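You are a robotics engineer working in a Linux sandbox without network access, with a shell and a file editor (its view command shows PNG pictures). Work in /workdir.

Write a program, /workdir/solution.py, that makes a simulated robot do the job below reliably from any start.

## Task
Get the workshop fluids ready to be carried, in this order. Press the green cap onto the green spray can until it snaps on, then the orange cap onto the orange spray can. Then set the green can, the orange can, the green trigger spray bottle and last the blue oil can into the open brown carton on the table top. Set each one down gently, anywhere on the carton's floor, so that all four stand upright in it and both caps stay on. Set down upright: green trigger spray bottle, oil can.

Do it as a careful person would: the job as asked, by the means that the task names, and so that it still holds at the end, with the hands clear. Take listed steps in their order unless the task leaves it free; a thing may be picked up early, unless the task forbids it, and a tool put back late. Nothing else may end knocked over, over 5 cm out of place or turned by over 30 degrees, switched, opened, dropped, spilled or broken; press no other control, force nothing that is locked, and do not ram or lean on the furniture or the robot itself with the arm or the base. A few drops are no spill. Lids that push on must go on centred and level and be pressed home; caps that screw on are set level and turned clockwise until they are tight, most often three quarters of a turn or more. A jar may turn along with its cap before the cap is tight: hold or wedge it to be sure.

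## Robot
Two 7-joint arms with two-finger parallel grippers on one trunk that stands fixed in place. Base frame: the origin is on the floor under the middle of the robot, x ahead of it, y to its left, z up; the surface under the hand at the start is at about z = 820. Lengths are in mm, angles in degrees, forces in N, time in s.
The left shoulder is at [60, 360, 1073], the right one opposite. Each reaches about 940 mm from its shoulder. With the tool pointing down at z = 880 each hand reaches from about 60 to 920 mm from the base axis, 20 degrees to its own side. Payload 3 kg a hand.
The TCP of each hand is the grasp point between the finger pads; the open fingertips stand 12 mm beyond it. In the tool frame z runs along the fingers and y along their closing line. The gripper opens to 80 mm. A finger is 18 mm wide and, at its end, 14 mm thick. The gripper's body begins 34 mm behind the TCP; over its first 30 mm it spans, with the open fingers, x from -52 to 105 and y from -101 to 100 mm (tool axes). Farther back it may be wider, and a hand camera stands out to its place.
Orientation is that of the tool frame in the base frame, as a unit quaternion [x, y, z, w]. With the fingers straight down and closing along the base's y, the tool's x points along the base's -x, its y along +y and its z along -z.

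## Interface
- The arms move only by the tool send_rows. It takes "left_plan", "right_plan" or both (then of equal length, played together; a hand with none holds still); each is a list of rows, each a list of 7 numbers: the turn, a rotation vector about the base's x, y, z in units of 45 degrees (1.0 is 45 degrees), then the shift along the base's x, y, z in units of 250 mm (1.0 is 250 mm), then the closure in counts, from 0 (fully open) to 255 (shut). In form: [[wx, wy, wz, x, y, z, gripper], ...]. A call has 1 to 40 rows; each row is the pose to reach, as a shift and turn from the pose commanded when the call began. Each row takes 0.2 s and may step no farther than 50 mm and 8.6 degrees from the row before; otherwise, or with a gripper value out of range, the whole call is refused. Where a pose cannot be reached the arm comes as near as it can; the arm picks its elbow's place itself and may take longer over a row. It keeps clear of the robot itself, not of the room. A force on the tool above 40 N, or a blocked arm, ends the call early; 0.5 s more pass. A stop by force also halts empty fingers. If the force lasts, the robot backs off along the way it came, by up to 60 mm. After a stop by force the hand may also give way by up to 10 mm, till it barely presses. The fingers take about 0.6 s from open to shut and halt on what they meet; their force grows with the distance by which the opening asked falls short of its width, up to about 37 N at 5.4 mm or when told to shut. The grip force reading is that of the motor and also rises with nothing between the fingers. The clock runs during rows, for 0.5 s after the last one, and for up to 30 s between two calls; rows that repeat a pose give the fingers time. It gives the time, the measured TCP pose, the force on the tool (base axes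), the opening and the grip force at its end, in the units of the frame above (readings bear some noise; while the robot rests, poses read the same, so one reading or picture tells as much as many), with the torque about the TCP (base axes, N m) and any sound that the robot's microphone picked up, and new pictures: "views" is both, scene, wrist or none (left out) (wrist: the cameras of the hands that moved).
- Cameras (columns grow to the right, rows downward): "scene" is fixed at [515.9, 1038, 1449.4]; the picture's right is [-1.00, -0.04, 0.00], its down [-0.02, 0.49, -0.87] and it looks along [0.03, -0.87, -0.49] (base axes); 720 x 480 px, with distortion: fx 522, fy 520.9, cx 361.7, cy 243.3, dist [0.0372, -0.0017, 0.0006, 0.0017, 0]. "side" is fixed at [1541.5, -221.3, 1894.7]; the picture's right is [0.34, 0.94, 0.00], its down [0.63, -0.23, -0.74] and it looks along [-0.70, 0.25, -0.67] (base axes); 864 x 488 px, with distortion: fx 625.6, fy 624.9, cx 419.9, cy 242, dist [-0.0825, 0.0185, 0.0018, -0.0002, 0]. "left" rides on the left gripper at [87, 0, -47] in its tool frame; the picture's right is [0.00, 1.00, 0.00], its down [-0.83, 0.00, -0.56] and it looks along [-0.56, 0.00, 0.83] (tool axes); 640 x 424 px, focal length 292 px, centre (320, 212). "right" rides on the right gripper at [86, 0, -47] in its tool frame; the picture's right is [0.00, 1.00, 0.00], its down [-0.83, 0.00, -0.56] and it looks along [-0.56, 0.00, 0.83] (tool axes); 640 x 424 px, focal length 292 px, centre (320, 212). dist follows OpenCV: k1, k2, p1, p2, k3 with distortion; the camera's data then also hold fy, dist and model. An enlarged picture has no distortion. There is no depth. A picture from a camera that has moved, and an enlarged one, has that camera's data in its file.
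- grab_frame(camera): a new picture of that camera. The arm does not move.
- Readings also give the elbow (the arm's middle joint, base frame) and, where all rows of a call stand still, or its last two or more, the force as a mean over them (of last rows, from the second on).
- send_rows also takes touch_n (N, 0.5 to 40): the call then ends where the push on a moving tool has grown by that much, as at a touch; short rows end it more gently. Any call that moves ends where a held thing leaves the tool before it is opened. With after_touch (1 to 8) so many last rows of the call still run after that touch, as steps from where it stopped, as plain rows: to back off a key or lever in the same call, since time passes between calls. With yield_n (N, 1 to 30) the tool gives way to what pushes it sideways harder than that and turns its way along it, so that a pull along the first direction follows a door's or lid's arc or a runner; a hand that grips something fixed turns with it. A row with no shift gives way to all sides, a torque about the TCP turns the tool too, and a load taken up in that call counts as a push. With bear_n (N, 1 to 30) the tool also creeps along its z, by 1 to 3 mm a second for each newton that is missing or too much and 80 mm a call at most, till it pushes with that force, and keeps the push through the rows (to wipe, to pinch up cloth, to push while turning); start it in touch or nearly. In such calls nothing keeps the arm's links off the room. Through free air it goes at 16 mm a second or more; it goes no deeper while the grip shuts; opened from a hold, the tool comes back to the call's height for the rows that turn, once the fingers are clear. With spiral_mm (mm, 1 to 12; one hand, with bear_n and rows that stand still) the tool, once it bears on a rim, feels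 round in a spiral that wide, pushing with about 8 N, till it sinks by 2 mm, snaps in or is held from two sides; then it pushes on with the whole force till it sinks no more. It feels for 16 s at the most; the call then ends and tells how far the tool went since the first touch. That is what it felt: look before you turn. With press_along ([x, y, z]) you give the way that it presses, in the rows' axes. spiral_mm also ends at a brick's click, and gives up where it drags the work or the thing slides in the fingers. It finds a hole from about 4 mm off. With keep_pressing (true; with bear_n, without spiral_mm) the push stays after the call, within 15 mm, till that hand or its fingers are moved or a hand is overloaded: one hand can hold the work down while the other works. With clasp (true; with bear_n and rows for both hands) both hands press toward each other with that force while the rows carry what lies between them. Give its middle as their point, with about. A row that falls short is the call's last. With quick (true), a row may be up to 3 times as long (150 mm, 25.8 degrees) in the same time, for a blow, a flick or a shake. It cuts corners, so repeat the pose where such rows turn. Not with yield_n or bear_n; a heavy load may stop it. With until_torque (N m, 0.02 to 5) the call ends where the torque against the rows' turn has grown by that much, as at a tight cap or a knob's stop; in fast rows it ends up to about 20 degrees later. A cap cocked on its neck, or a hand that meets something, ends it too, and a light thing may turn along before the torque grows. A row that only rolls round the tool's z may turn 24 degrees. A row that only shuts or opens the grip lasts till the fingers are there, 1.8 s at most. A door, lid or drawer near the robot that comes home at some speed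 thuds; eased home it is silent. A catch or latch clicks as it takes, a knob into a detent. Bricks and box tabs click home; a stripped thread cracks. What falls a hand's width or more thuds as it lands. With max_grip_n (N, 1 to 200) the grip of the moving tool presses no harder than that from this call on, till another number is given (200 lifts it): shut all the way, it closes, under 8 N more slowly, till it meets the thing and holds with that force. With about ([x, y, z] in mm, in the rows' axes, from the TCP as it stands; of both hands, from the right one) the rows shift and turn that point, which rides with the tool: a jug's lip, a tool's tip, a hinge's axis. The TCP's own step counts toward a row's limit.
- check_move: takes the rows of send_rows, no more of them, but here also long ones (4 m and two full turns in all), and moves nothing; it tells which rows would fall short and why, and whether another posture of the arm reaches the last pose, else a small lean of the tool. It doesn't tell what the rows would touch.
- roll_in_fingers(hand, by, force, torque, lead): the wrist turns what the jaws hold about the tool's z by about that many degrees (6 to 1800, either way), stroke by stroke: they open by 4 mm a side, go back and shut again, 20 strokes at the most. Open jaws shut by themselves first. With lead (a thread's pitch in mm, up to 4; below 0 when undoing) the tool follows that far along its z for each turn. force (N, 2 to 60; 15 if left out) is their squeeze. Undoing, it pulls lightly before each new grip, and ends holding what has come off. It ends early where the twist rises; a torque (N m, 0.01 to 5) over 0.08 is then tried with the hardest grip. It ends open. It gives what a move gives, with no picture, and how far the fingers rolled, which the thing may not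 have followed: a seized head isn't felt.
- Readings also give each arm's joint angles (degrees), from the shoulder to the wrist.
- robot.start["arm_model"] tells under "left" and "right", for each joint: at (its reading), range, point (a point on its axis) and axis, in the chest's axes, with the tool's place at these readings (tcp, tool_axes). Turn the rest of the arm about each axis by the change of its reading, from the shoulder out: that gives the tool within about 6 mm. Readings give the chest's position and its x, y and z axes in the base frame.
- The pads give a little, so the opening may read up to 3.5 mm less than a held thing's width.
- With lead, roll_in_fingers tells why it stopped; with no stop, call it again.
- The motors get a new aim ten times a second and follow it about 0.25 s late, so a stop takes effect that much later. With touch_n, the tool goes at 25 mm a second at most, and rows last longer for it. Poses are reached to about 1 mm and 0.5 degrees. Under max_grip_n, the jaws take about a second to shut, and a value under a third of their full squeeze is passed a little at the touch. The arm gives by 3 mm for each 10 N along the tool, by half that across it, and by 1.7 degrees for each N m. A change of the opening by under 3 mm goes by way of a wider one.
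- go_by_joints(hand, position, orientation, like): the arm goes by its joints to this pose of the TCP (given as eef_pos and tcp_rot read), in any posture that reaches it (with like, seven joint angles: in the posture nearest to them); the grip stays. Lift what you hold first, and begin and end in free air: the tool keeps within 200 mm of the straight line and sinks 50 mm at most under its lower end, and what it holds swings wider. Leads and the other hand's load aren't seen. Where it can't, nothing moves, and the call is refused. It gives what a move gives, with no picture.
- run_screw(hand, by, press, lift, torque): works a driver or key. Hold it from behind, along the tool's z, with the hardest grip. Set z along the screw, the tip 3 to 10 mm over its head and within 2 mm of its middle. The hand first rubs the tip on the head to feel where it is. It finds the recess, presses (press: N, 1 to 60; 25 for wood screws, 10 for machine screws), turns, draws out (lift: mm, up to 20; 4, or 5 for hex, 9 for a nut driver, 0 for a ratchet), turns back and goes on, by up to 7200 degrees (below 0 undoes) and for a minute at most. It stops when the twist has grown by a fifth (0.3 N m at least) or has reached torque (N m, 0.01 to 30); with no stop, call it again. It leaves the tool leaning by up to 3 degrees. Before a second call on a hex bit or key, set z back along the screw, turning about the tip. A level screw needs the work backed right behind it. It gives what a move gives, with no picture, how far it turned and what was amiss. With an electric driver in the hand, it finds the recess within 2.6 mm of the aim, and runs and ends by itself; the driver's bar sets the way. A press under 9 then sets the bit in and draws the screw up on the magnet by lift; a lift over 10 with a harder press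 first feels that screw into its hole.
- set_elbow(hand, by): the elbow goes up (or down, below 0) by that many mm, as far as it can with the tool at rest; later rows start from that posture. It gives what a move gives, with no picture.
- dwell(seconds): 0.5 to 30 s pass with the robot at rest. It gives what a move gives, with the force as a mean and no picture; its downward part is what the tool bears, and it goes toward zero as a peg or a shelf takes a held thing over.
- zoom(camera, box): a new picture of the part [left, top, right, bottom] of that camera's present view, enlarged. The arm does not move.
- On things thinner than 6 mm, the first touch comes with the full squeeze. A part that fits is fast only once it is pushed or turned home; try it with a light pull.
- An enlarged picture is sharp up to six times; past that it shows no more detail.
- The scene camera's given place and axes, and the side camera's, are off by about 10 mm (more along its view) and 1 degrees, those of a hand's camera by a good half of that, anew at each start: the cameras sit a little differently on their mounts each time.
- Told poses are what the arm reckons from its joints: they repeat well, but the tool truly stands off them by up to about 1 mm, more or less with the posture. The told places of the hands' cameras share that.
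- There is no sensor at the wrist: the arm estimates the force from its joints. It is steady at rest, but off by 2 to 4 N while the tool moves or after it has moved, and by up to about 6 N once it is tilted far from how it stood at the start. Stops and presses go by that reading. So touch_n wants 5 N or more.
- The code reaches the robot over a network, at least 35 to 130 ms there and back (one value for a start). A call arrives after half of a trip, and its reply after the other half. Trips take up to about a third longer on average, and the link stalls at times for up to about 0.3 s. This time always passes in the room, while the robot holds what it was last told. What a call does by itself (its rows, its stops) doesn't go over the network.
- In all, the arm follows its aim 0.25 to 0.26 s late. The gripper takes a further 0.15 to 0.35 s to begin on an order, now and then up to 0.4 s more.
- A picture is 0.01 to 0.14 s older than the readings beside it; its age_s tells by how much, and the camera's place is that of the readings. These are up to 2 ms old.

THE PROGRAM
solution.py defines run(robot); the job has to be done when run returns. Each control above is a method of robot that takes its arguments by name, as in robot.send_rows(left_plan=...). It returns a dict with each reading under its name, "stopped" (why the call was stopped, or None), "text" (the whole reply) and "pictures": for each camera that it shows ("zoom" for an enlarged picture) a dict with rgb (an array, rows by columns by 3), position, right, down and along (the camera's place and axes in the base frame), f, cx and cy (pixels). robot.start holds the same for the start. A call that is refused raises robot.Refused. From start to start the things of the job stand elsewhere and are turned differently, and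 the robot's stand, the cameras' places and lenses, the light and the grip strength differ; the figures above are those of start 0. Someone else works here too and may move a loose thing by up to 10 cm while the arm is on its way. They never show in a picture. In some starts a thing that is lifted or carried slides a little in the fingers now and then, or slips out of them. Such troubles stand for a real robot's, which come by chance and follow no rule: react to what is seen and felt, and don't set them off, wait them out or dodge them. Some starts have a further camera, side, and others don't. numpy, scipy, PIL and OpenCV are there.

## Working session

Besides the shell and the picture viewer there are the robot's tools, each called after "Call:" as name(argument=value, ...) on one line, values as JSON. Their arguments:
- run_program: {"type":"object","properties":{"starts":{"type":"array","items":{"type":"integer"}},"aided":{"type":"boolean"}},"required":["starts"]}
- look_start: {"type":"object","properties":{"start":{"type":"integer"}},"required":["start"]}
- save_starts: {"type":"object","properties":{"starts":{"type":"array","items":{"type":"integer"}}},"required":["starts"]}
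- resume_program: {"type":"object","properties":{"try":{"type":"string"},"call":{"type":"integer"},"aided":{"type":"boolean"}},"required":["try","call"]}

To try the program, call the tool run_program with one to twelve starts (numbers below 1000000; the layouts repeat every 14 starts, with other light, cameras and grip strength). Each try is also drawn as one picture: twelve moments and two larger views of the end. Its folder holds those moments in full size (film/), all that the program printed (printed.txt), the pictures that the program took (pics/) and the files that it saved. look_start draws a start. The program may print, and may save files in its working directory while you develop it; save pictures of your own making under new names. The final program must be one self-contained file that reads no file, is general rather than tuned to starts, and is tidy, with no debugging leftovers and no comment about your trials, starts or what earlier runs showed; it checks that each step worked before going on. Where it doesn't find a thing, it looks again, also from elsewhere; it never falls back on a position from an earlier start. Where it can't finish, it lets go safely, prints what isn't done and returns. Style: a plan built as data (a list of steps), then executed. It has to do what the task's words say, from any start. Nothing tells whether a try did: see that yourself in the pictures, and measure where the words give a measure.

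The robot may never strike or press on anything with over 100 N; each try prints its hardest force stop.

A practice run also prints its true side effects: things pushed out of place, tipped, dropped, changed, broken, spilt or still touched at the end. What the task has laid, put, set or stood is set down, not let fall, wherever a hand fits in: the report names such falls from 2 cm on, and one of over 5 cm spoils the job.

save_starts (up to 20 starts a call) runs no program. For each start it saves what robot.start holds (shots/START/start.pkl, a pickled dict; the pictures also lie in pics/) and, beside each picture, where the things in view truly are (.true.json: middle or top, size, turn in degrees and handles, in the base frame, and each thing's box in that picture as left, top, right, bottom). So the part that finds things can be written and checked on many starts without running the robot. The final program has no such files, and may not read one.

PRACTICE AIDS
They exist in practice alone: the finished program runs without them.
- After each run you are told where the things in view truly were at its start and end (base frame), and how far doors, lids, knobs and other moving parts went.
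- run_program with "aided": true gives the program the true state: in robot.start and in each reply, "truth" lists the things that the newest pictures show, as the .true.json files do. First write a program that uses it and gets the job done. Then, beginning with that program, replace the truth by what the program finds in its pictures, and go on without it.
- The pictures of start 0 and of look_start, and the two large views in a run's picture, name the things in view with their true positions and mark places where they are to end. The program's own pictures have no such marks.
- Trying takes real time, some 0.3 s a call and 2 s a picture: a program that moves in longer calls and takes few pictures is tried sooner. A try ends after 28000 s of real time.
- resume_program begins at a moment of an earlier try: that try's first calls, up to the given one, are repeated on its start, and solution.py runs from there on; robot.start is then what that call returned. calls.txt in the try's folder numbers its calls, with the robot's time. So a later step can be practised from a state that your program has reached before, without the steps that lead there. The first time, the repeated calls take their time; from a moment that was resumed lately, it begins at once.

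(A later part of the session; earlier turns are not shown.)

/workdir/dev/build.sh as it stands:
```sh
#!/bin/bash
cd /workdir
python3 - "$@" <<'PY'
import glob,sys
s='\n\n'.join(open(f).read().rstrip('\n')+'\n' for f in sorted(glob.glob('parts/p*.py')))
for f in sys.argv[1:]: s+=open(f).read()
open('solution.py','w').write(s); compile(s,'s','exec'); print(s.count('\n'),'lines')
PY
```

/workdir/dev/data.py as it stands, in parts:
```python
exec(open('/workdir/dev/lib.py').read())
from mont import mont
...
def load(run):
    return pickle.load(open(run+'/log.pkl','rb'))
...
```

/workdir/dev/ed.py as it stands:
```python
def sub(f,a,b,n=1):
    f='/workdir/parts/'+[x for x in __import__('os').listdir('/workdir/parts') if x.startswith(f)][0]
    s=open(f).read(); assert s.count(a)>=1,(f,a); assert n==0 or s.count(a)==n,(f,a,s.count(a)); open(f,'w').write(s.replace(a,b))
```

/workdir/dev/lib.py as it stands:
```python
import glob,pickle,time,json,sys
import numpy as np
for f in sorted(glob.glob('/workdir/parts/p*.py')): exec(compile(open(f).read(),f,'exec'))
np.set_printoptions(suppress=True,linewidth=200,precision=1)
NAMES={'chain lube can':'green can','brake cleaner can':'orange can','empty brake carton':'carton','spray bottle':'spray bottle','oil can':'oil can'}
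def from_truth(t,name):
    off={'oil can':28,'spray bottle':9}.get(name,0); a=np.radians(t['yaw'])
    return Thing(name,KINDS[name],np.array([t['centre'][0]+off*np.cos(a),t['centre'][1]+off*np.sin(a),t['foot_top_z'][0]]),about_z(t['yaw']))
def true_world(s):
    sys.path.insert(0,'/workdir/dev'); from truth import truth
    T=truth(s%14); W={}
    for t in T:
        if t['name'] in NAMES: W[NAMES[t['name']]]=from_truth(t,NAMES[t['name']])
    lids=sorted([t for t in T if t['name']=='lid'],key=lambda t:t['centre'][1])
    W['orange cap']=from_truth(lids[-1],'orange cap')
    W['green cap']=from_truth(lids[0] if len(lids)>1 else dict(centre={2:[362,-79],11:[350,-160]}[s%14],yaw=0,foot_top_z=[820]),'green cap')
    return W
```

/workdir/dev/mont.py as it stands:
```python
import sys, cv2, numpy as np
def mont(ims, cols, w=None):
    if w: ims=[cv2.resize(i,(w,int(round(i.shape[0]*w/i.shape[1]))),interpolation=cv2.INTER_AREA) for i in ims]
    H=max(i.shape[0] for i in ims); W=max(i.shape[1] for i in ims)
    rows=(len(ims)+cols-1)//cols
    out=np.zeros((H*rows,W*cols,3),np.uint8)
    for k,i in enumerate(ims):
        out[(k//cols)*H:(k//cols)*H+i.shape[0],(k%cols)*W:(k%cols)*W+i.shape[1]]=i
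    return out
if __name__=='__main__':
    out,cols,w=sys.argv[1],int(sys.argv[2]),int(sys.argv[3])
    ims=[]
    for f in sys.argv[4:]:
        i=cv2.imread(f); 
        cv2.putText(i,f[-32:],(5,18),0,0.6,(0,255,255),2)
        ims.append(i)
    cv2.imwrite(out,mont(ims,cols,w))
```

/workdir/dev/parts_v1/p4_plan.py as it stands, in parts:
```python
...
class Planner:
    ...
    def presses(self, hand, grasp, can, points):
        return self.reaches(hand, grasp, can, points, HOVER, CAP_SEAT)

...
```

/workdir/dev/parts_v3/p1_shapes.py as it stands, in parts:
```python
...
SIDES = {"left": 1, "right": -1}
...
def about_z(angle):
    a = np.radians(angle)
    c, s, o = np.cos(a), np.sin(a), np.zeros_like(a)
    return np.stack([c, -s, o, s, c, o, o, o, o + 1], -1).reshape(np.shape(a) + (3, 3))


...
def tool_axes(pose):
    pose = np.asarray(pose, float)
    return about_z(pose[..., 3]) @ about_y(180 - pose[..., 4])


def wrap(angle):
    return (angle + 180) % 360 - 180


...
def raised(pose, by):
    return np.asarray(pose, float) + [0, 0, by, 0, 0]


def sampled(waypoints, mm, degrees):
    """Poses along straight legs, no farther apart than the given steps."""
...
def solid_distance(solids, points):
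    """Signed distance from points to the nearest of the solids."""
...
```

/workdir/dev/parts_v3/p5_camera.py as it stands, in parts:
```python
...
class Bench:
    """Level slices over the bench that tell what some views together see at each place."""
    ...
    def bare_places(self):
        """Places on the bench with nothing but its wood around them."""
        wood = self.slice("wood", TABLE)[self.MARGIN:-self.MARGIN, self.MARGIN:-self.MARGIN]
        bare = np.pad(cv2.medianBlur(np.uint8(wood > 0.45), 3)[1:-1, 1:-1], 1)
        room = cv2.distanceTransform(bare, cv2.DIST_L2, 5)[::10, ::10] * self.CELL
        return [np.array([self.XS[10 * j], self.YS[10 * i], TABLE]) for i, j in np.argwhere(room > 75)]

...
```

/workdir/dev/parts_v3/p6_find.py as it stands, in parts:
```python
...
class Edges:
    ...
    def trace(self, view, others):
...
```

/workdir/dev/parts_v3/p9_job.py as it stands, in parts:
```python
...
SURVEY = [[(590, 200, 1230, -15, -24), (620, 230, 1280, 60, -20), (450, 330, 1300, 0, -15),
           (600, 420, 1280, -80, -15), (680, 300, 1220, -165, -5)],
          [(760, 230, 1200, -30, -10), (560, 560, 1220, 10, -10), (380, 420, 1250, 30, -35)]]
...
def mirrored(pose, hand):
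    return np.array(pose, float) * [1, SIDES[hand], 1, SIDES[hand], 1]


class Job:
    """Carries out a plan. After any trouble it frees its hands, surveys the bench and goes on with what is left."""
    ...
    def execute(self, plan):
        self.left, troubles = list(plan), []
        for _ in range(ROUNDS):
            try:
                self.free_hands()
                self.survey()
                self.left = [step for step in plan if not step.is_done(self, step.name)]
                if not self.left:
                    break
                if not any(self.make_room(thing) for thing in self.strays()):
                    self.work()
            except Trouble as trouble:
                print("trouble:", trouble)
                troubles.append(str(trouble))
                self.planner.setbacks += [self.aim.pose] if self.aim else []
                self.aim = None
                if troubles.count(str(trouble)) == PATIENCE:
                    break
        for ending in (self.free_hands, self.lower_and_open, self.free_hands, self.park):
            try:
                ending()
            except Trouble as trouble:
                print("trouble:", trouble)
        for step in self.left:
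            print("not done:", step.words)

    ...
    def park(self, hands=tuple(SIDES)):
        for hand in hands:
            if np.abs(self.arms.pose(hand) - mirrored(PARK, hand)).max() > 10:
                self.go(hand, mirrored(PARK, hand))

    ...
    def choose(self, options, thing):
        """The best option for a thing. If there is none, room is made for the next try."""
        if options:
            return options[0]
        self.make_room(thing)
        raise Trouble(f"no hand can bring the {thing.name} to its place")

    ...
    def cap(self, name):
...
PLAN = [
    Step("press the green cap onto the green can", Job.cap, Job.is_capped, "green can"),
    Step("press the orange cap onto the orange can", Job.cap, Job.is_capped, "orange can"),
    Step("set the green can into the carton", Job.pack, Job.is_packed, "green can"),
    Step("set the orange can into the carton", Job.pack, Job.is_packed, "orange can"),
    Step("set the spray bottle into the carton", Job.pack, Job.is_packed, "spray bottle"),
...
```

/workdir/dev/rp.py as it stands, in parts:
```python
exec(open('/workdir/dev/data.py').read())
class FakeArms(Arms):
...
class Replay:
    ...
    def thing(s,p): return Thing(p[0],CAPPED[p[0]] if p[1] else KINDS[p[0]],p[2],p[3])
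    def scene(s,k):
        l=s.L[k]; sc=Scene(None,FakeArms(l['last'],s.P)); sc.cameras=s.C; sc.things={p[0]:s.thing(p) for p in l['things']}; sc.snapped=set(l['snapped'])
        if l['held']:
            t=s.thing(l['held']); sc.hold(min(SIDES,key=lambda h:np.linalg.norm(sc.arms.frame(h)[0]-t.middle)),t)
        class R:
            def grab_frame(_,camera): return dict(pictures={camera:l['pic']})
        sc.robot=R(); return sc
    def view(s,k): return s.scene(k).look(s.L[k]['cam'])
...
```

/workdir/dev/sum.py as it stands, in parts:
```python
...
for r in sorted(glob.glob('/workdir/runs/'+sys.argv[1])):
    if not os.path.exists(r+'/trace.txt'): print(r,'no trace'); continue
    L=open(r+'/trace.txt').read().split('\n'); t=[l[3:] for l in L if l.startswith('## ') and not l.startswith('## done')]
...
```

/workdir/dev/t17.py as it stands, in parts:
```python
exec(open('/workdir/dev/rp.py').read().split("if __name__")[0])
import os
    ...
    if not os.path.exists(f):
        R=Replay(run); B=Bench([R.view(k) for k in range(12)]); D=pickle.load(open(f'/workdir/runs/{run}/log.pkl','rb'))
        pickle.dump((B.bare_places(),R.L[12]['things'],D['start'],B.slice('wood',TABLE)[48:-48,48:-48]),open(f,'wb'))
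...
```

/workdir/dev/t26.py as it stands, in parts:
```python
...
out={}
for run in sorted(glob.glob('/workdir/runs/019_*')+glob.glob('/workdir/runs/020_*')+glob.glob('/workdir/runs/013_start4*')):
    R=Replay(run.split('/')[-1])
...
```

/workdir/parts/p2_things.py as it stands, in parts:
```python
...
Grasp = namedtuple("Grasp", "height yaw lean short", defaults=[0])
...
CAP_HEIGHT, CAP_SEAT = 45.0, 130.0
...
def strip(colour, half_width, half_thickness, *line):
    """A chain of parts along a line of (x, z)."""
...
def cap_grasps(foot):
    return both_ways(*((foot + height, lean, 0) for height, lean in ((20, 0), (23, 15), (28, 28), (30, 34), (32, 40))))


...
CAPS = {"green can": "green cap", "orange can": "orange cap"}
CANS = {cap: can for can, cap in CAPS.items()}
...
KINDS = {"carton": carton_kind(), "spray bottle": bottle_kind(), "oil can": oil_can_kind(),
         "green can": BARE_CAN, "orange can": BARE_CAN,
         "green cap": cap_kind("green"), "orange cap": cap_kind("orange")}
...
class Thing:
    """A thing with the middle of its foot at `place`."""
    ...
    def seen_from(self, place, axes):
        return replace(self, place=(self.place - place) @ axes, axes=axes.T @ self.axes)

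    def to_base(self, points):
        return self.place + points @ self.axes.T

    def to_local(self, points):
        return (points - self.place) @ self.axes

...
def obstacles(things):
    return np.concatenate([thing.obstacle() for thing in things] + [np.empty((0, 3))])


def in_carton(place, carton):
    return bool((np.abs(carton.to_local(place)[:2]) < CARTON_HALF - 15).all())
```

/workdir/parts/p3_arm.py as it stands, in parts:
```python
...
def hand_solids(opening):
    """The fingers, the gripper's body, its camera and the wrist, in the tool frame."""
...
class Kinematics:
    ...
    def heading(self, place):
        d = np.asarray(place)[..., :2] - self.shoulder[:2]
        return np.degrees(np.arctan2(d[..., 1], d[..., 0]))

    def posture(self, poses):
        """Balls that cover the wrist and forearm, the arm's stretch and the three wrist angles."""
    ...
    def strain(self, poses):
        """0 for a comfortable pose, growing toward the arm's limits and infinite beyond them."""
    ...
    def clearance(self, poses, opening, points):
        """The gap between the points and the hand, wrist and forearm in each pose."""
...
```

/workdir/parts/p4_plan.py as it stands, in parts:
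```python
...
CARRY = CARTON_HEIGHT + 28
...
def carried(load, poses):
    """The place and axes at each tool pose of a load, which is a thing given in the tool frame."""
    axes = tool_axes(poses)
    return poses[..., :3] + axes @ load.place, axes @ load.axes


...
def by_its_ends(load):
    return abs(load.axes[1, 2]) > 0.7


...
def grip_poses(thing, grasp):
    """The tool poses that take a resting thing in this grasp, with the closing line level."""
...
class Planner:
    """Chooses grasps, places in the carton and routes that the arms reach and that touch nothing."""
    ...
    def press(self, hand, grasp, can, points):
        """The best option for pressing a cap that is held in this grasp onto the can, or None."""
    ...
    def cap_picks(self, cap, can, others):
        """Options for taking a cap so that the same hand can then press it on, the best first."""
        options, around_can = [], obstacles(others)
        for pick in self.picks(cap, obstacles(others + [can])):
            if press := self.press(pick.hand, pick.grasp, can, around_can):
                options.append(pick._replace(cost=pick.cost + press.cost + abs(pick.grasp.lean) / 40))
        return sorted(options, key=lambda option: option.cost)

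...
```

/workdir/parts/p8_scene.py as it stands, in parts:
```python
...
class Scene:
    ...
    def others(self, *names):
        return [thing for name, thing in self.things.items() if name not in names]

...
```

```bash
cd /workdir/dev; export OPENBLAS_NUM_THREADS=1; pkill -f t17.py; cat > dry.py <<'E'
exec(open('/workdir/dev/lib.py').read())
import builtins
class DArms:
    def __init__(s): s.p={h:mirrored(SURVEY[0][-1],h) for h in SIDES}; s.closure=dict.fromkeys(SIDES,0); s.w=dict.fromkeys(SIDES,80); s.want=0
    def pose(s,h): return s.p[h].copy()
    def frame(s,h): return s.p[h][:3].copy(),tool_axes(s.p[h])
    def width(s,h): return s.w[h]
    def follow(s,h,w,speed=0): s.p[h]=np.array(w[-1],float)
    def settle(s,h,p): s.p[h]=np.array(p,float)
    def glide(s,g,*a): s.p.update({h:np.array(p,float) for h,p in g.items()})
    def feel_down(s,h,p,f):
        if f==8: s.p[h]=np.array(p,float); return False
        s.p[h]=raised(p,15 if s.job.pressing else 25); return True
    def grip(s,h,c): s.closure[h]=c; s.w[h]=s.want if c else 80; return s.w[h]
    def heard(s,x): return True
class DScene(Scene):
    def look(s,h): pass
    def confirm(s,*a,**k): pass
    def refit_load(s,v): return True
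    def release(s): s.holder,s.load=None,None
class Dry(Job):
    def __init__(s,W,st,bare):
        s.planner=Planner(st); s.arms=DArms(); s.arms.job=s; s.scene=DScene(None,s.arms); s.scene.things=dict(W); s.aim=None; s.bare=bare; s.moves=[]; s.pressing=False
    def survey(s):
        s.park(); s.arms.p={h:mirrored(SURVEY[0][-1],h) for h in SIDES}
        pts=obstacles(s.scene.others())
        s.planner.bare_places=[b for b in s.bare if not in_carton(b,s.scene.things['carton']) and np.linalg.norm((pts-b)[:,:2],axis=1).min()>80]
    def take(s,t,pick):
        s.arms.want=CAP_HEIGHT if by_its_ends(t.seen_from(pick.pose[:3],tool_axes(pick.pose))) else t.kind.width; s.pressing=t.name in CANS; Job.take(s,t,pick)
    def set_aside(s): s.pressing=False; s.moves.append(s.scene.load.name); Job.set_aside(s)
def bench(lay):
    import os
    f=f'/workdir/dev/cache/dry{lay}.pkl'
    if not os.path.exists(f):
        exec(open('/workdir/dev/rp.py').read().split("if __name__")[0].replace("exec(open('/workdir/dev/data.py').read())",""),globals())
        run=[r for r in sorted(glob.glob('/workdir/runs/021_*')+glob.glob('/workdir/runs/019_*')) if int(r.split('start')[-1])%14==lay and 'not done' not in open(r+'/trace.txt').read()][0]
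        R=Replay(run.split('/')[-1]); n=len(R.L); B=Bench([R.view(k) for k in range(n-12,n)]); D=pickle.load(open(run+'/log.pkl','rb'))
        pickle.dump((B.bare_places(),R.L[12]['things'],D['start']),open(f,'wb'))
    bare,th,st=pickle.load(open(f,'rb'))
    return {p[0]:Thing(p[0],KINDS[p[0]],p[2],p[3]) for p in th},st,bare
def gap(a,b): return solid_distance(b.kind.solids,b.to_local(a.to_base(a.kind.cloud))).min()
def go_dry(W,st,bare):
    out=[]; globals()['print']=lambda *a:out.append(' '.join(a)); J=Dry(W,st,bare)
    try: J.execute(PLAN)
    finally: globals()['print']=builtins.print
    return J,[o for o in out if not o.startswith('done')]
E
cat > t27.py <<'E'
exec(open('/workdir/dev/dry.py').read())
rng=np.random.default_rng(int(sys.argv[1])); t0=time.time(); n=bad=0
while time.time()-t0<float(sys.argv[2]):
    lay=int(rng.integers(14)); W,st,bare=bench(lay); xmin=min(t.place[0] for t in W.values())
    for name in rng.permutation(list(W)):
        for _ in range(30):
            a=W[name]; t=replace(a,place=a.place+np.r_[rng.uniform(-1,1,2)*(25 if name=='carton' else 55),0],axes=about_z(a.yaw+(rng.uniform(-10,10) if name=='carton' else rng.uniform(0,360))))
            if t.place[0]>xmin-15 and all(gap(t,o)>35 and not(o.name=='carton' and in_carton(t.place,o)) for o in W.values() if o.name!=name): W[name]=t; break
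    J,out=go_dry(W,st,bare); n+=1; fail=any('not done' in o for o in out); bad+=fail
    if out:
        print(n,lay,'FAIL' if fail else 'ok',[o[9:60] for o in out if 'not done' not in o][:3],J.moves,flush=True)
        if fail: pickle.dump((lay,[(t.name,t.place,t.axes) for t in W.values()]),open(f'/workdir/dev/cache/fail_{sys.argv[1]}_{n}.pkl','wb'))
print(n,'runs',bad,'failed')
E
python - <<'E'
exec(open('/workdir/dev/dry.py').read())
for l in range(14):
    W,st,bare=bench(l); k=list(W.values())
    print(l,len(bare),sorted((round(float(gap(a,b))),a.name,b.name) for i,a in enumerate(k) for b in k[:i])[:3])
E
(timeout 540 python t27.py 1 400 > o1.txt 2>&1 &) ; timeout 540 python t27.py 2 400 > o2.txt 2>&1; sleep 20; cat o1.txt o2.txt
```

```text
0 95 [(53, 'orange cap', 'spray bottle'), (69, 'oil can', 'spray bottle'), (89, 'green cap', 'carton')]
1 112 [(34, 'oil can', 'carton'), (70, 'spray bottle', 'carton'), (72, 'orange cap', 'spray bottle')]
2 76 [(31, 'orange can', 'orange cap'), (42, 'orange can', 'carton'), (62, 'oil can', 'spray bottle')]
3 69 [(29, 'oil can', 'spray bottle'), (46, 'green cap', 'oil can'), (49, 'spray bottle', 'carton')]
4 79 [(40, 'orange cap', 'spray bottle'), (68, 'spray bottle', 'carton'), (74, 'orange cap', 'carton')]
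5 94 [(53, 'oil can', 'carton'), (62, 'orange can', 'orange cap'), (81, 'orange cap', 'spray bottle')]
6 114 [(88, 'green cap', 'carton'), (91, 'oil can', 'spray bottle'), (92, 'orange cap', 'spray bottle')]
7 84 [(29, 'orange cap', 'spray bottle'), (50, 'orange can', 'orange cap'), (57, 'orange can', 'carton')]
8 93 [(12, 'orange can', 'carton'), (29, 'orange can', 'orange cap'), (37, 'oil can', 'spray bottle')]
9 93 [(60, 'oil can', 'spray bottle'), (66, 'green cap', 'carton'), (69, 'orange can', 'orange cap')]
10 100 [(80, 'oil can', 'carton'), (81, 'orange cap', 'spray bottle'), (85, 'orange cap', 'carton')]
11 61 [(20, 'oil can', 'carton'), (40, 'green cap', 'oil can'), (41, 'orange can', 'orange cap')]
12 81 [(21, 'spray bottle', 'carton'), (45, 'green cap', 'oil can'), (45, 'oil can', 'carton')]
13 81 [(17, 'orange cap', 'spray bottle'), (41, 'oil can', 'carton'), (52, 'orange can', 'spray bottle')]
Traceback (most recent call last):
  File "/workdir/parts/p9_job.py", line 38, in execute
    self.work()
    ~~~~~~~~~^^
  File "/workdir/parts/p9_job.py", line 57, in work
    step.action(self, step.name)
    ~~~~~~~~~~~^^^^^^^^^^^^^^^^^
  File "/workdir/parts/p9_job.py", line 238, in cap
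    self.take(cap, self.choose(picks, cap if can.is_upright else can))
                   ~~~~~~~~~~~^^^^^^^^^^^^^^^^^^^^^^^^^^^^^^^^^^^^^^^
  File "/workdir/parts/p9_job.py", line 219, in choose
    raise Trouble(f"no hand can bring the {thing.name} to its place")
Trouble: no hand can bring the orange cap to its place

During handling of the above exception, another exception occurred:

Traceback (most recent call last):
  File "/workdir/dev/t27.py", line 9, in <module>
    J,out=go_dry(W,st,bare); n+=1; fail=any('not done' in o for o in out); bad+=fail
          ~~~~~~^^^^^^^^^^^
  File "<string>", line 44, in go_dry
  File "/workdir/parts/p9_job.py", line 40, in execute
    print("trouble:", trouble)
    ~~~~~^^^^^^^^^^^^^^^^^^^^^
  File "<string>", line 43, in <lambda>
TypeError: sequence item 1: expected str instance, Trouble found
```

```bash
cd /workdir/dev; export OPENBLAS_NUM_THREADS=1; pkill -f t27.py; sed -i "s/out.append(' '.join(a))/out.append(' '.join(map(str,a)))/" dry.py; sed -i 's/gap(t,o)>35/gap(t,o)>20/' t27.py; (timeout 570 python t27.py 1 480 > o1.txt 2>&1 &) ; timeout 570 python t27.py 2 480 > o2.txt 2>&1; sleep 5; cat o1.txt o2.txt
```

```text
3 5 ok ['no hand can bring the orange cap to its place'] ['orange can']
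5 10 ok ['no hand can bring the orange cap to its place'] ['spray bottle']
14 11 ok ['no hand can bring the green cap to its place'] ['oil can']
25 13 FAIL ['the left hand has no free way', 'the left hand has no free way', 'the left hand has no free way'] ['orange can', 'spray bottle', 'spray bottle', 'spray bottle', 'spray bottle']
47 12 ok ['no hand can bring the oil can to its place'] ['oil can']
47 runs 1 failed
35 12 FAIL ['no hand can bring the oil can to its place', 'no hand can bring the oil can to its place', 'no hand can bring the oil can to its place'] []
40 9 ok ['no hand can bring the orange cap to its place'] ['orange can']
41 5 ok ['no hand can bring the orange cap to its place'] ['spray bottle']
45 runs 1 failed
```

```bash
cd /workdir/dev; export OPENBLAS_NUM_THREADS=1; cat > t28.py <<'E'
exec(open('/workdir/dev/dry.py').read())
for f in sys.argv[1:] or sorted(glob.glob('/workdir/dev/cache/fail_*')):
    lay,th=pickle.load(open(f,'rb')); _,st,bare=bench(lay); W={n:Thing(n,KINDS[n],p,a) for n,p,a in th}
    log=[]; _route=Planner.route
    def route(s,h,a,b,load,pts):
        r=_route(s,h,a,b,load,pts)
        if r is None: log.append((h,a.round().tolist(),b.round().tolist(),load and load.name,s.arms[h].strain(np.array([a,b])).round(1).tolist()))
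        return r
    Planner.route=route; J,out=go_dry(W,st,bare); Planner.route=_route
    print(f[-12:],[o[:50] for o in out][:8],J.moves)
    if any('not done' in o for o in out):
        print('  ',[(n,t.place[:2].round().tolist(),round(t.yaw)) for n,t in W.items()]); print('  ',*log[:3],sep='\n  ')
        t=J.scene.things['oil can']
        for g in t.kind.grasps:
            for h in SIDES:
                A=J.planner.arms[h]; p=grip_poses(t,g); p[:,3]=A.heading(p)+wrap(p[:,3]-A.heading(p)); print('   ',h,g.yaw,g.lean,np.array(A.posture(p)[1:]).ravel().round(),A.strain(raised(p,CARRY)),A.clearance(p,80,obstacles(J.scene.others('oil can'))))
E
python t28.py
```

```text
ail_1_25.pkl ['trouble: the left hand has no free way', 'trouble: the left hand has no free way', 'trouble: the left hand has no free way', 'trouble: the left hand has no free way', 'trouble: the left hand has no free way', 'not done: set the spray bottle into the carton', 'not done: set the oil can into the carton'] ['orange can', 'spray bottle', 'spray bottle', 'spray bottle', 'spray bottle']
   [('carton', [779.0, -43.0], 112), ('spray bottle', [729.0, 354.0], 8), ('oil can', [591.0, 138.0], 139), ('green cap', [577.0, -234.0], 6), ('green can', [795.0, -288.0], 96), ('orange cap', [551.0, 312.0], 86), ('orange can', [659.0, 486.0], 54)]
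  
  ('left', [659.0, 486.0, 1000.0, -20.0, 0.0], [713.0, -11.0, 1091.0, -23.0, 0.0], 'orange can', [0.0, 0.6])
  ('left', [729.0, 354.0, 1056.0, 8.0, 12.0], [715.0, -29.0, 1147.0, -68.0, 12.0], 'spray bottle', [0.0, 0.4])
  ('left', [600.0, 420.0, 1056.0, 0.0, 12.0], [715.0, -4.0, 1147.0, -98.0, 12.0], 'spray bottle', [0.0, 0.7])
    left 0 -30 [442.  33.  11. 100.] [inf] [40.]
    right 0 -30 [643.  34.  64. -74.] [0.] [40.]
    left 0 -38 [493.  45.  12.  42.] [inf] [40.]
    right 0 -38 [645.  42.  68. -69.] [0.] [40.]
    left 180 30 [442.  33.  11. -80.] [0.4] [40.]
    right 180 30 [643.  34.  64. 106.] [0.5] [40.]
    left 180 38 [ 493.   45.   12. -138.] [2.9] [40.]
    right 180 38 [645.  42.  68. 111.] [0.8] [40.]
ail_2_35.pkl ['trouble: no hand can bring the oil can to its plac', 'trouble: no hand can bring the oil can to its plac', 'trouble: no hand can bring the oil can to its plac', 'trouble: no hand can bring the oil can to its plac', 'trouble: no hand can bring the oil can to its plac', 'not done: set the oil can into the carton'] []
   [('carton', [803.0, -147.0], 96), ('spray bottle', [620.0, -48.0], -43), ('oil can', [612.0, -272.0], -179), ('green cap', [605.0, -386.0], -18), ('green can', [883.0, -466.0], 103), ('orange cap', [609.0, 136.0], -9), ('orange can', [700.0, 280.0], 81)]
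  
    left 0 -30 [ 695.   30.   53. -111.] [1.7] [40.]
    right 0 -30 [460.   3.  11. -86.] [0.7] [40.]
    left 0 -38 [ 685.   42.   48. -101.] [0.5] [40.]
    right 0 -38 [506.  22.  11. -12.] [inf] [40.]
    left 180 30 [695.  30.  53.  69.] [1.7] [40.]
    right 180 30 [460.   3.  11.  94.] [0.7] [40.]
    left 180 38 [685.  42.  48.  79.] [0.5] [40.]
    right 180 38 [506.  22.  11. 168.] [inf] [40.]
```

```bash
cd /workdir/dev; export OPENBLAS_NUM_THREADS=1; cat t19.py; cat > t29.py <<'E'
exec(open('/workdir/dev/dry.py').read())
K=KINDS['oil can']; t=Thing('oil can',K,np.zeros(3),np.eye(3)); pts=np.concatenate([p.points for p in K.parts]+[p.centre[None] for p in K.parts])
for yaw,side in((0,-1),(180,1)):
  for h in (128,131,134,137):
    print(yaw,h,[(l,float(clearance(hand_solids(80)[:5],*(lambda p:(p[:,:3],tool_axes(p)))(grip_poses(t,Grasp(h,yaw,side*l))),pts)[0].round(1))) for l in (10,15,20,24,30,38,46,55)])
lay,th=pickle.load(open('/workdir/dev/cache/fail_1_25.pkl','rb')); _,st,bare=bench(lay); W={n:Thing(n,KINDS[n],p,a) for n,p,a in th}
_route=Planner.route
def route(s,h,a,b,load,pts):
    r=_route(s,h,a,b,load,pts)
    if r is None:
        A=s.arms[h]
        for up in (0,45,95,145):
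            P=sampled([raised(a,b[2]-a[2]+up),raised(b,up)],60,20)
            print(load.name,up,A.strain(P),A.clearance(P,66,pts).round(),clearance(load.kind.solids,*carried(load,P),pts).round())
        sys.exit()
    return r
Planner.route=route; J=Dry(W,st,bare); J.execute(PLAN)
E
python t29.py
```

```text
exec(open('/workdir/dev/lib.py').read())
rng=np.random.default_rng(0)
for n,k in [('cap',KINDS['green cap']),('bare',BARE_CAN),('capped',CAPPED['green can']),('bottle',KINDS['spray bottle']),('oil',KINDS['oil can'])]:
    pts=[]
    for p in k.parts:
        i,j=rng.integers(len(p.points),size=(2,3000)); w=rng.random((3000,1)); pts+=[p.points,p.points[i]*w+p.points[j]*(1-w)]
    pts=np.concatenate(pts); out=n
    for g in list(k.grasps)+list(k.rescues):
        if n=='cap' and g.yaw: t=Thing('',k,0*UP,about_y(90)); pose=grip_poses(t,g)[0]
        else:
            pose=np.array([0,0,g.height,g.yaw if g.yaw is not None else (90 if n=='bottle' else 0),g.lean],float); pose[:3]-=g.short*tool_axes(pose)[:,2]; t=Thing('',k,0*UP,np.eye(3))
        out+=f' ({g.height:.0f},{g.lean}){clearance(hand_solids(80)[:5],pose[:3],tool_axes(pose),t.to_base(pts))[0]:.0f}'
    print(out)
0 128 [(10, -3.0), (15, 2.8), (20, 8.7), (24, 11.4), (30, 15.3), (38, 10.7), (46, 4.0), (55, -2.8)]
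0 131 [(10, -0.1), (15, 5.7), (20, 11.1), (24, 13.4), (30, 17.0), (38, 13.2), (46, 6.0), (55, -1.1)]
0 134 [(10, 2.9), (15, 8.6), (20, 13.7), (24, 15.8), (30, 19.0), (38, 15.7), (46, 8.1), (55, 0.6)]
0 137 [(10, 5.8), (15, 11.5), (20, 16.5), (24, 18.3), (30, 21.2), (38, 18.3), (46, 10.2), (55, 2.3)]
180 128 [(10, -0.7), (15, 4.0), (20, 8.8), (24, 11.4), (30, 15.3), (38, 10.7), (46, 4.0), (55, -2.8)]
180 131 [(10, 2.2), (15, 6.7), (20, 11.1), (24, 13.4), (30, 17.0), (38, 13.2), (46, 6.0), (55, -1.1)]
180 134 [(10, 5.2), (15, 9.6), (20, 13.7), (24, 15.8), (30, 19.0), (38, 15.5), (46, 8.1), (55, 0.6)]
180 137 [(10, 8.1), (15, 12.5), (20, 16.5), (24, 18.3), (30, 21.2), (38, 17.9), (46, 10.2), (55, 2.3)]
done: press the green cap onto the green can
done: press the orange cap onto the orange can
done: set the green can into the carton
orange can 0 [0.  0.  0.  0.  0.  0.  0.  0.  0.1 0.6] [40. 40. 34. 34. 39. 40. 40. 40. 40. 40.] [ 40.  32. -18. -21.  30.  40.  39.   5.  -6.  34.]
orange can 45 [0.  0.  0.  0.  0.  0.  0.  0.  0.3 inf] [40. 40. 40. 40. 40. 40. 40. 40. 40. 40.] [ 40.  37. -18. -21.  34.  40.  40.   5.  -6.  40.]
orange can 95 [0.  0.  0.  0.  0.  0.  0.  0.2 1.3 inf] [40. 40. 40. 40. 40. 40. 40. 40. 40. 40.] [40. 37. -9. -9. 34. 40. 40. 29. 29. 40.]
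orange can 145 [0.  0.  0.  0.  0.  0.1 0.3 1.3 inf inf] [40. 40. 40. 40. 40. 40. 40. 40. 40. 40.] [40. 40. 40. 40. 40. 40. 40. 40. 40. 40.]
```

```bash
cd /workdir/dev; export OPENBLAS_NUM_THREADS=1; python - <<'E'
from ed import sub
sub('p2','for lean in (30, 38)]','for lean in (21, 30, 38)]')
sub('p4','''        for up, down, detour, crest, pivot in itertools.product(
                (0, 45, 95, 145), (0, 45, 95, 145), detours, (0, 70, 145), (False, True)):
''','''        for up, down, detour, crest, (share, pivot) in itertools.product(
                RISES, RISES, detours, (0, 70, 145), ((0.5, False), (0.5, True), (0.25, False), (0.75, False))):
''')
sub('p4','''            via = (first + last) / 2 + [*detour, 0, 0]
''','''            via = first + share * (last - first) + [*detour, 0, 0]
''')
sub('p4','''            routes.append((length + 0.5 * way[:, 2].max() + 0.3 * np.linalg.norm(detour) + 120 * pivot, way))
''','''            fuss = 0.3 * np.linalg.norm(detour) + 120 * pivot + 100 * abs(share - 0.5)
            routes.append((length + 0.5 * way[:, 2].max() + fuss, way))
''')
sub('p4','''CLASH = 100.0
''','''CLASH = 100.0
RISES = (0, 45, 95, 145)
''')
E
time python t28.py;  (timeout 500 python t27.py 3 420 > o1.txt 2>&1 &) ; timeout 500 python t27.py 4 420 > o2.txt 2>&1; sleep 5; cat o1.txt o2.txt
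```

```text
ail_1_25.pkl ['trouble: the left hand has no free way'] ['orange can']
ail_2_35.pkl [] []
1 11 ok ['no hand can bring the green cap to its place'] ['green cap']
6 5 ok ['no hand can bring the orange cap to its place'] ['orange can']
18 5 ok ['no hand can bring the orange cap to its place'] ['orange can']
25 9 ok ['no hand can bring the orange cap to its place'] ['orange can']
26 11 ok ['no hand can bring the green cap to its place'] ['green cap']
28 8 ok ['no hand can bring the orange cap to its place'] ['orange can']
30 11 ok ['no hand can bring the green cap to its place'] ['green cap']
33 4 ok ['no hand can bring the orange cap to its place'] ['orange can']
35 runs 0 failed
16 5 ok ['no hand can bring the orange cap to its place'] ['orange can']
23 2 ok ['no hand can bring the orange cap to its place', 'no hand can bring the orange cap to its place', 'no hand can bring the orange cap to its place'] ['orange can', 'orange cap', 'orange cap']
24 11 ok ['no hand can bring the green cap to its place'] ['oil can']
29 11 ok ['no hand can bring the orange cap to its place'] ['orange can']
36 11 ok ['no hand can bring the green cap to its place'] ['oil can']
37 11 ok ['no hand can bring the green cap to its place'] ['green cap']
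37 runs 0 failed
real	0m24.800s
user	0m24.138s
sys	0m0.132s
```

```bash
cd /workdir/dev; export OPENBLAS_NUM_THREADS=1; python - <<'E'
from ed import sub
sub('p9','''        cap, can = scene.things[CAPS[name]], scene.things[name]
        picks = self.planner.cap_picks(cap, can, scene.others(cap.name, name)) if cap.is_upright and can.is_upright else []
        self.take(cap, self.choose(picks, cap if can.is_upright else can))
''','''        cap, can, others = scene.things[CAPS[name]], scene.things[name], scene.others(CAPS[name], name)
        self.choose(self.planner.presses(cap, can, others), can)
        self.take(cap, self.choose(self.planner.cap_picks(cap, can, others), cap))
''') if 0 else None
sub('p9','''        cap, can = scene.things[CAPS[name]], scene.things[name]
        picks = self.planner.cap_picks(cap, can, scene.others(cap.name, name)) if cap.is_upright and can.is_upright else []
        self.take(cap, self.choose(picks, cap if can.is_upright else can))
''','''        cap, can, others = scene.things[CAPS[name]], scene.things[name], scene.others(CAPS[name], name)
        can_is_ready = self.planner.can_be_capped(can, others)
        picks = self.planner.cap_picks(cap, can, others) if can_is_ready and cap.is_upright else []
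        self.take(cap, self.choose(picks, cap if can_is_ready else can))
''')
sub('p4','''    def rest(self, hand, load, others):
''','''    def can_be_capped(self, can, others):
        points = obstacles(others)
        return can.is_upright and any(self.press(hand, grasp, can, points) for grasp in cap_grasps(0) for hand in SIDES)

    def rest(self, hand, load, others):
''')
sub('p9','''f"no hand can bring the {thing.name} to its place"''','''f"no hand has a way to work on the {thing.name}"''')
E
python - <<'E'
exec(open('/workdir/dev/lib.py').read())
import re
n=0
for r in sorted(glob.glob('/workdir/runs/0[12]*_start*')):
    s=int(r.split('start')[-1])
    try: L=[l for l in open(r+'/trace.txt') if l.startswith('locate') and 'missing []' in l]
    except: continue
    if not L: continue
    W=true_world(s); n+=1
    d={m[0].strip():np.linalg.norm(np.array(eval(m[1]))[:2]-W[m[0].strip()].place[:2]) for m in re.findall(r'([a-z ]+)(\[[-\d, ]+\])y',L[0].split('missing []')[1])}
    if max(d.values())>6: print(r[-12:],{k:round(v) for k,v in d.items() if v>6})
print(n)
E
```

```text
67
```

```bash
cd /workdir; dev/build.sh dev/spy.py; rm -rf dev/parts_v3; cp -r parts dev/parts_v3; cd dev; export OPENBLAS_NUM_THREADS=1; python - <<'E'
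exec(open('/workdir/dev/dry.py').read())
for l in range(14):
    W,st,bare=bench(l); J,out=go_dry(W,st,bare); print(l,out,end='; ')
E
```

```text
1788 lines
0 []; 1 []; 2 []; 3 []; 4 []; 5 []; 6 []; 7 []; 8 []; 9 []; 10 []; 11 []; 12 []; 13 []; 
```

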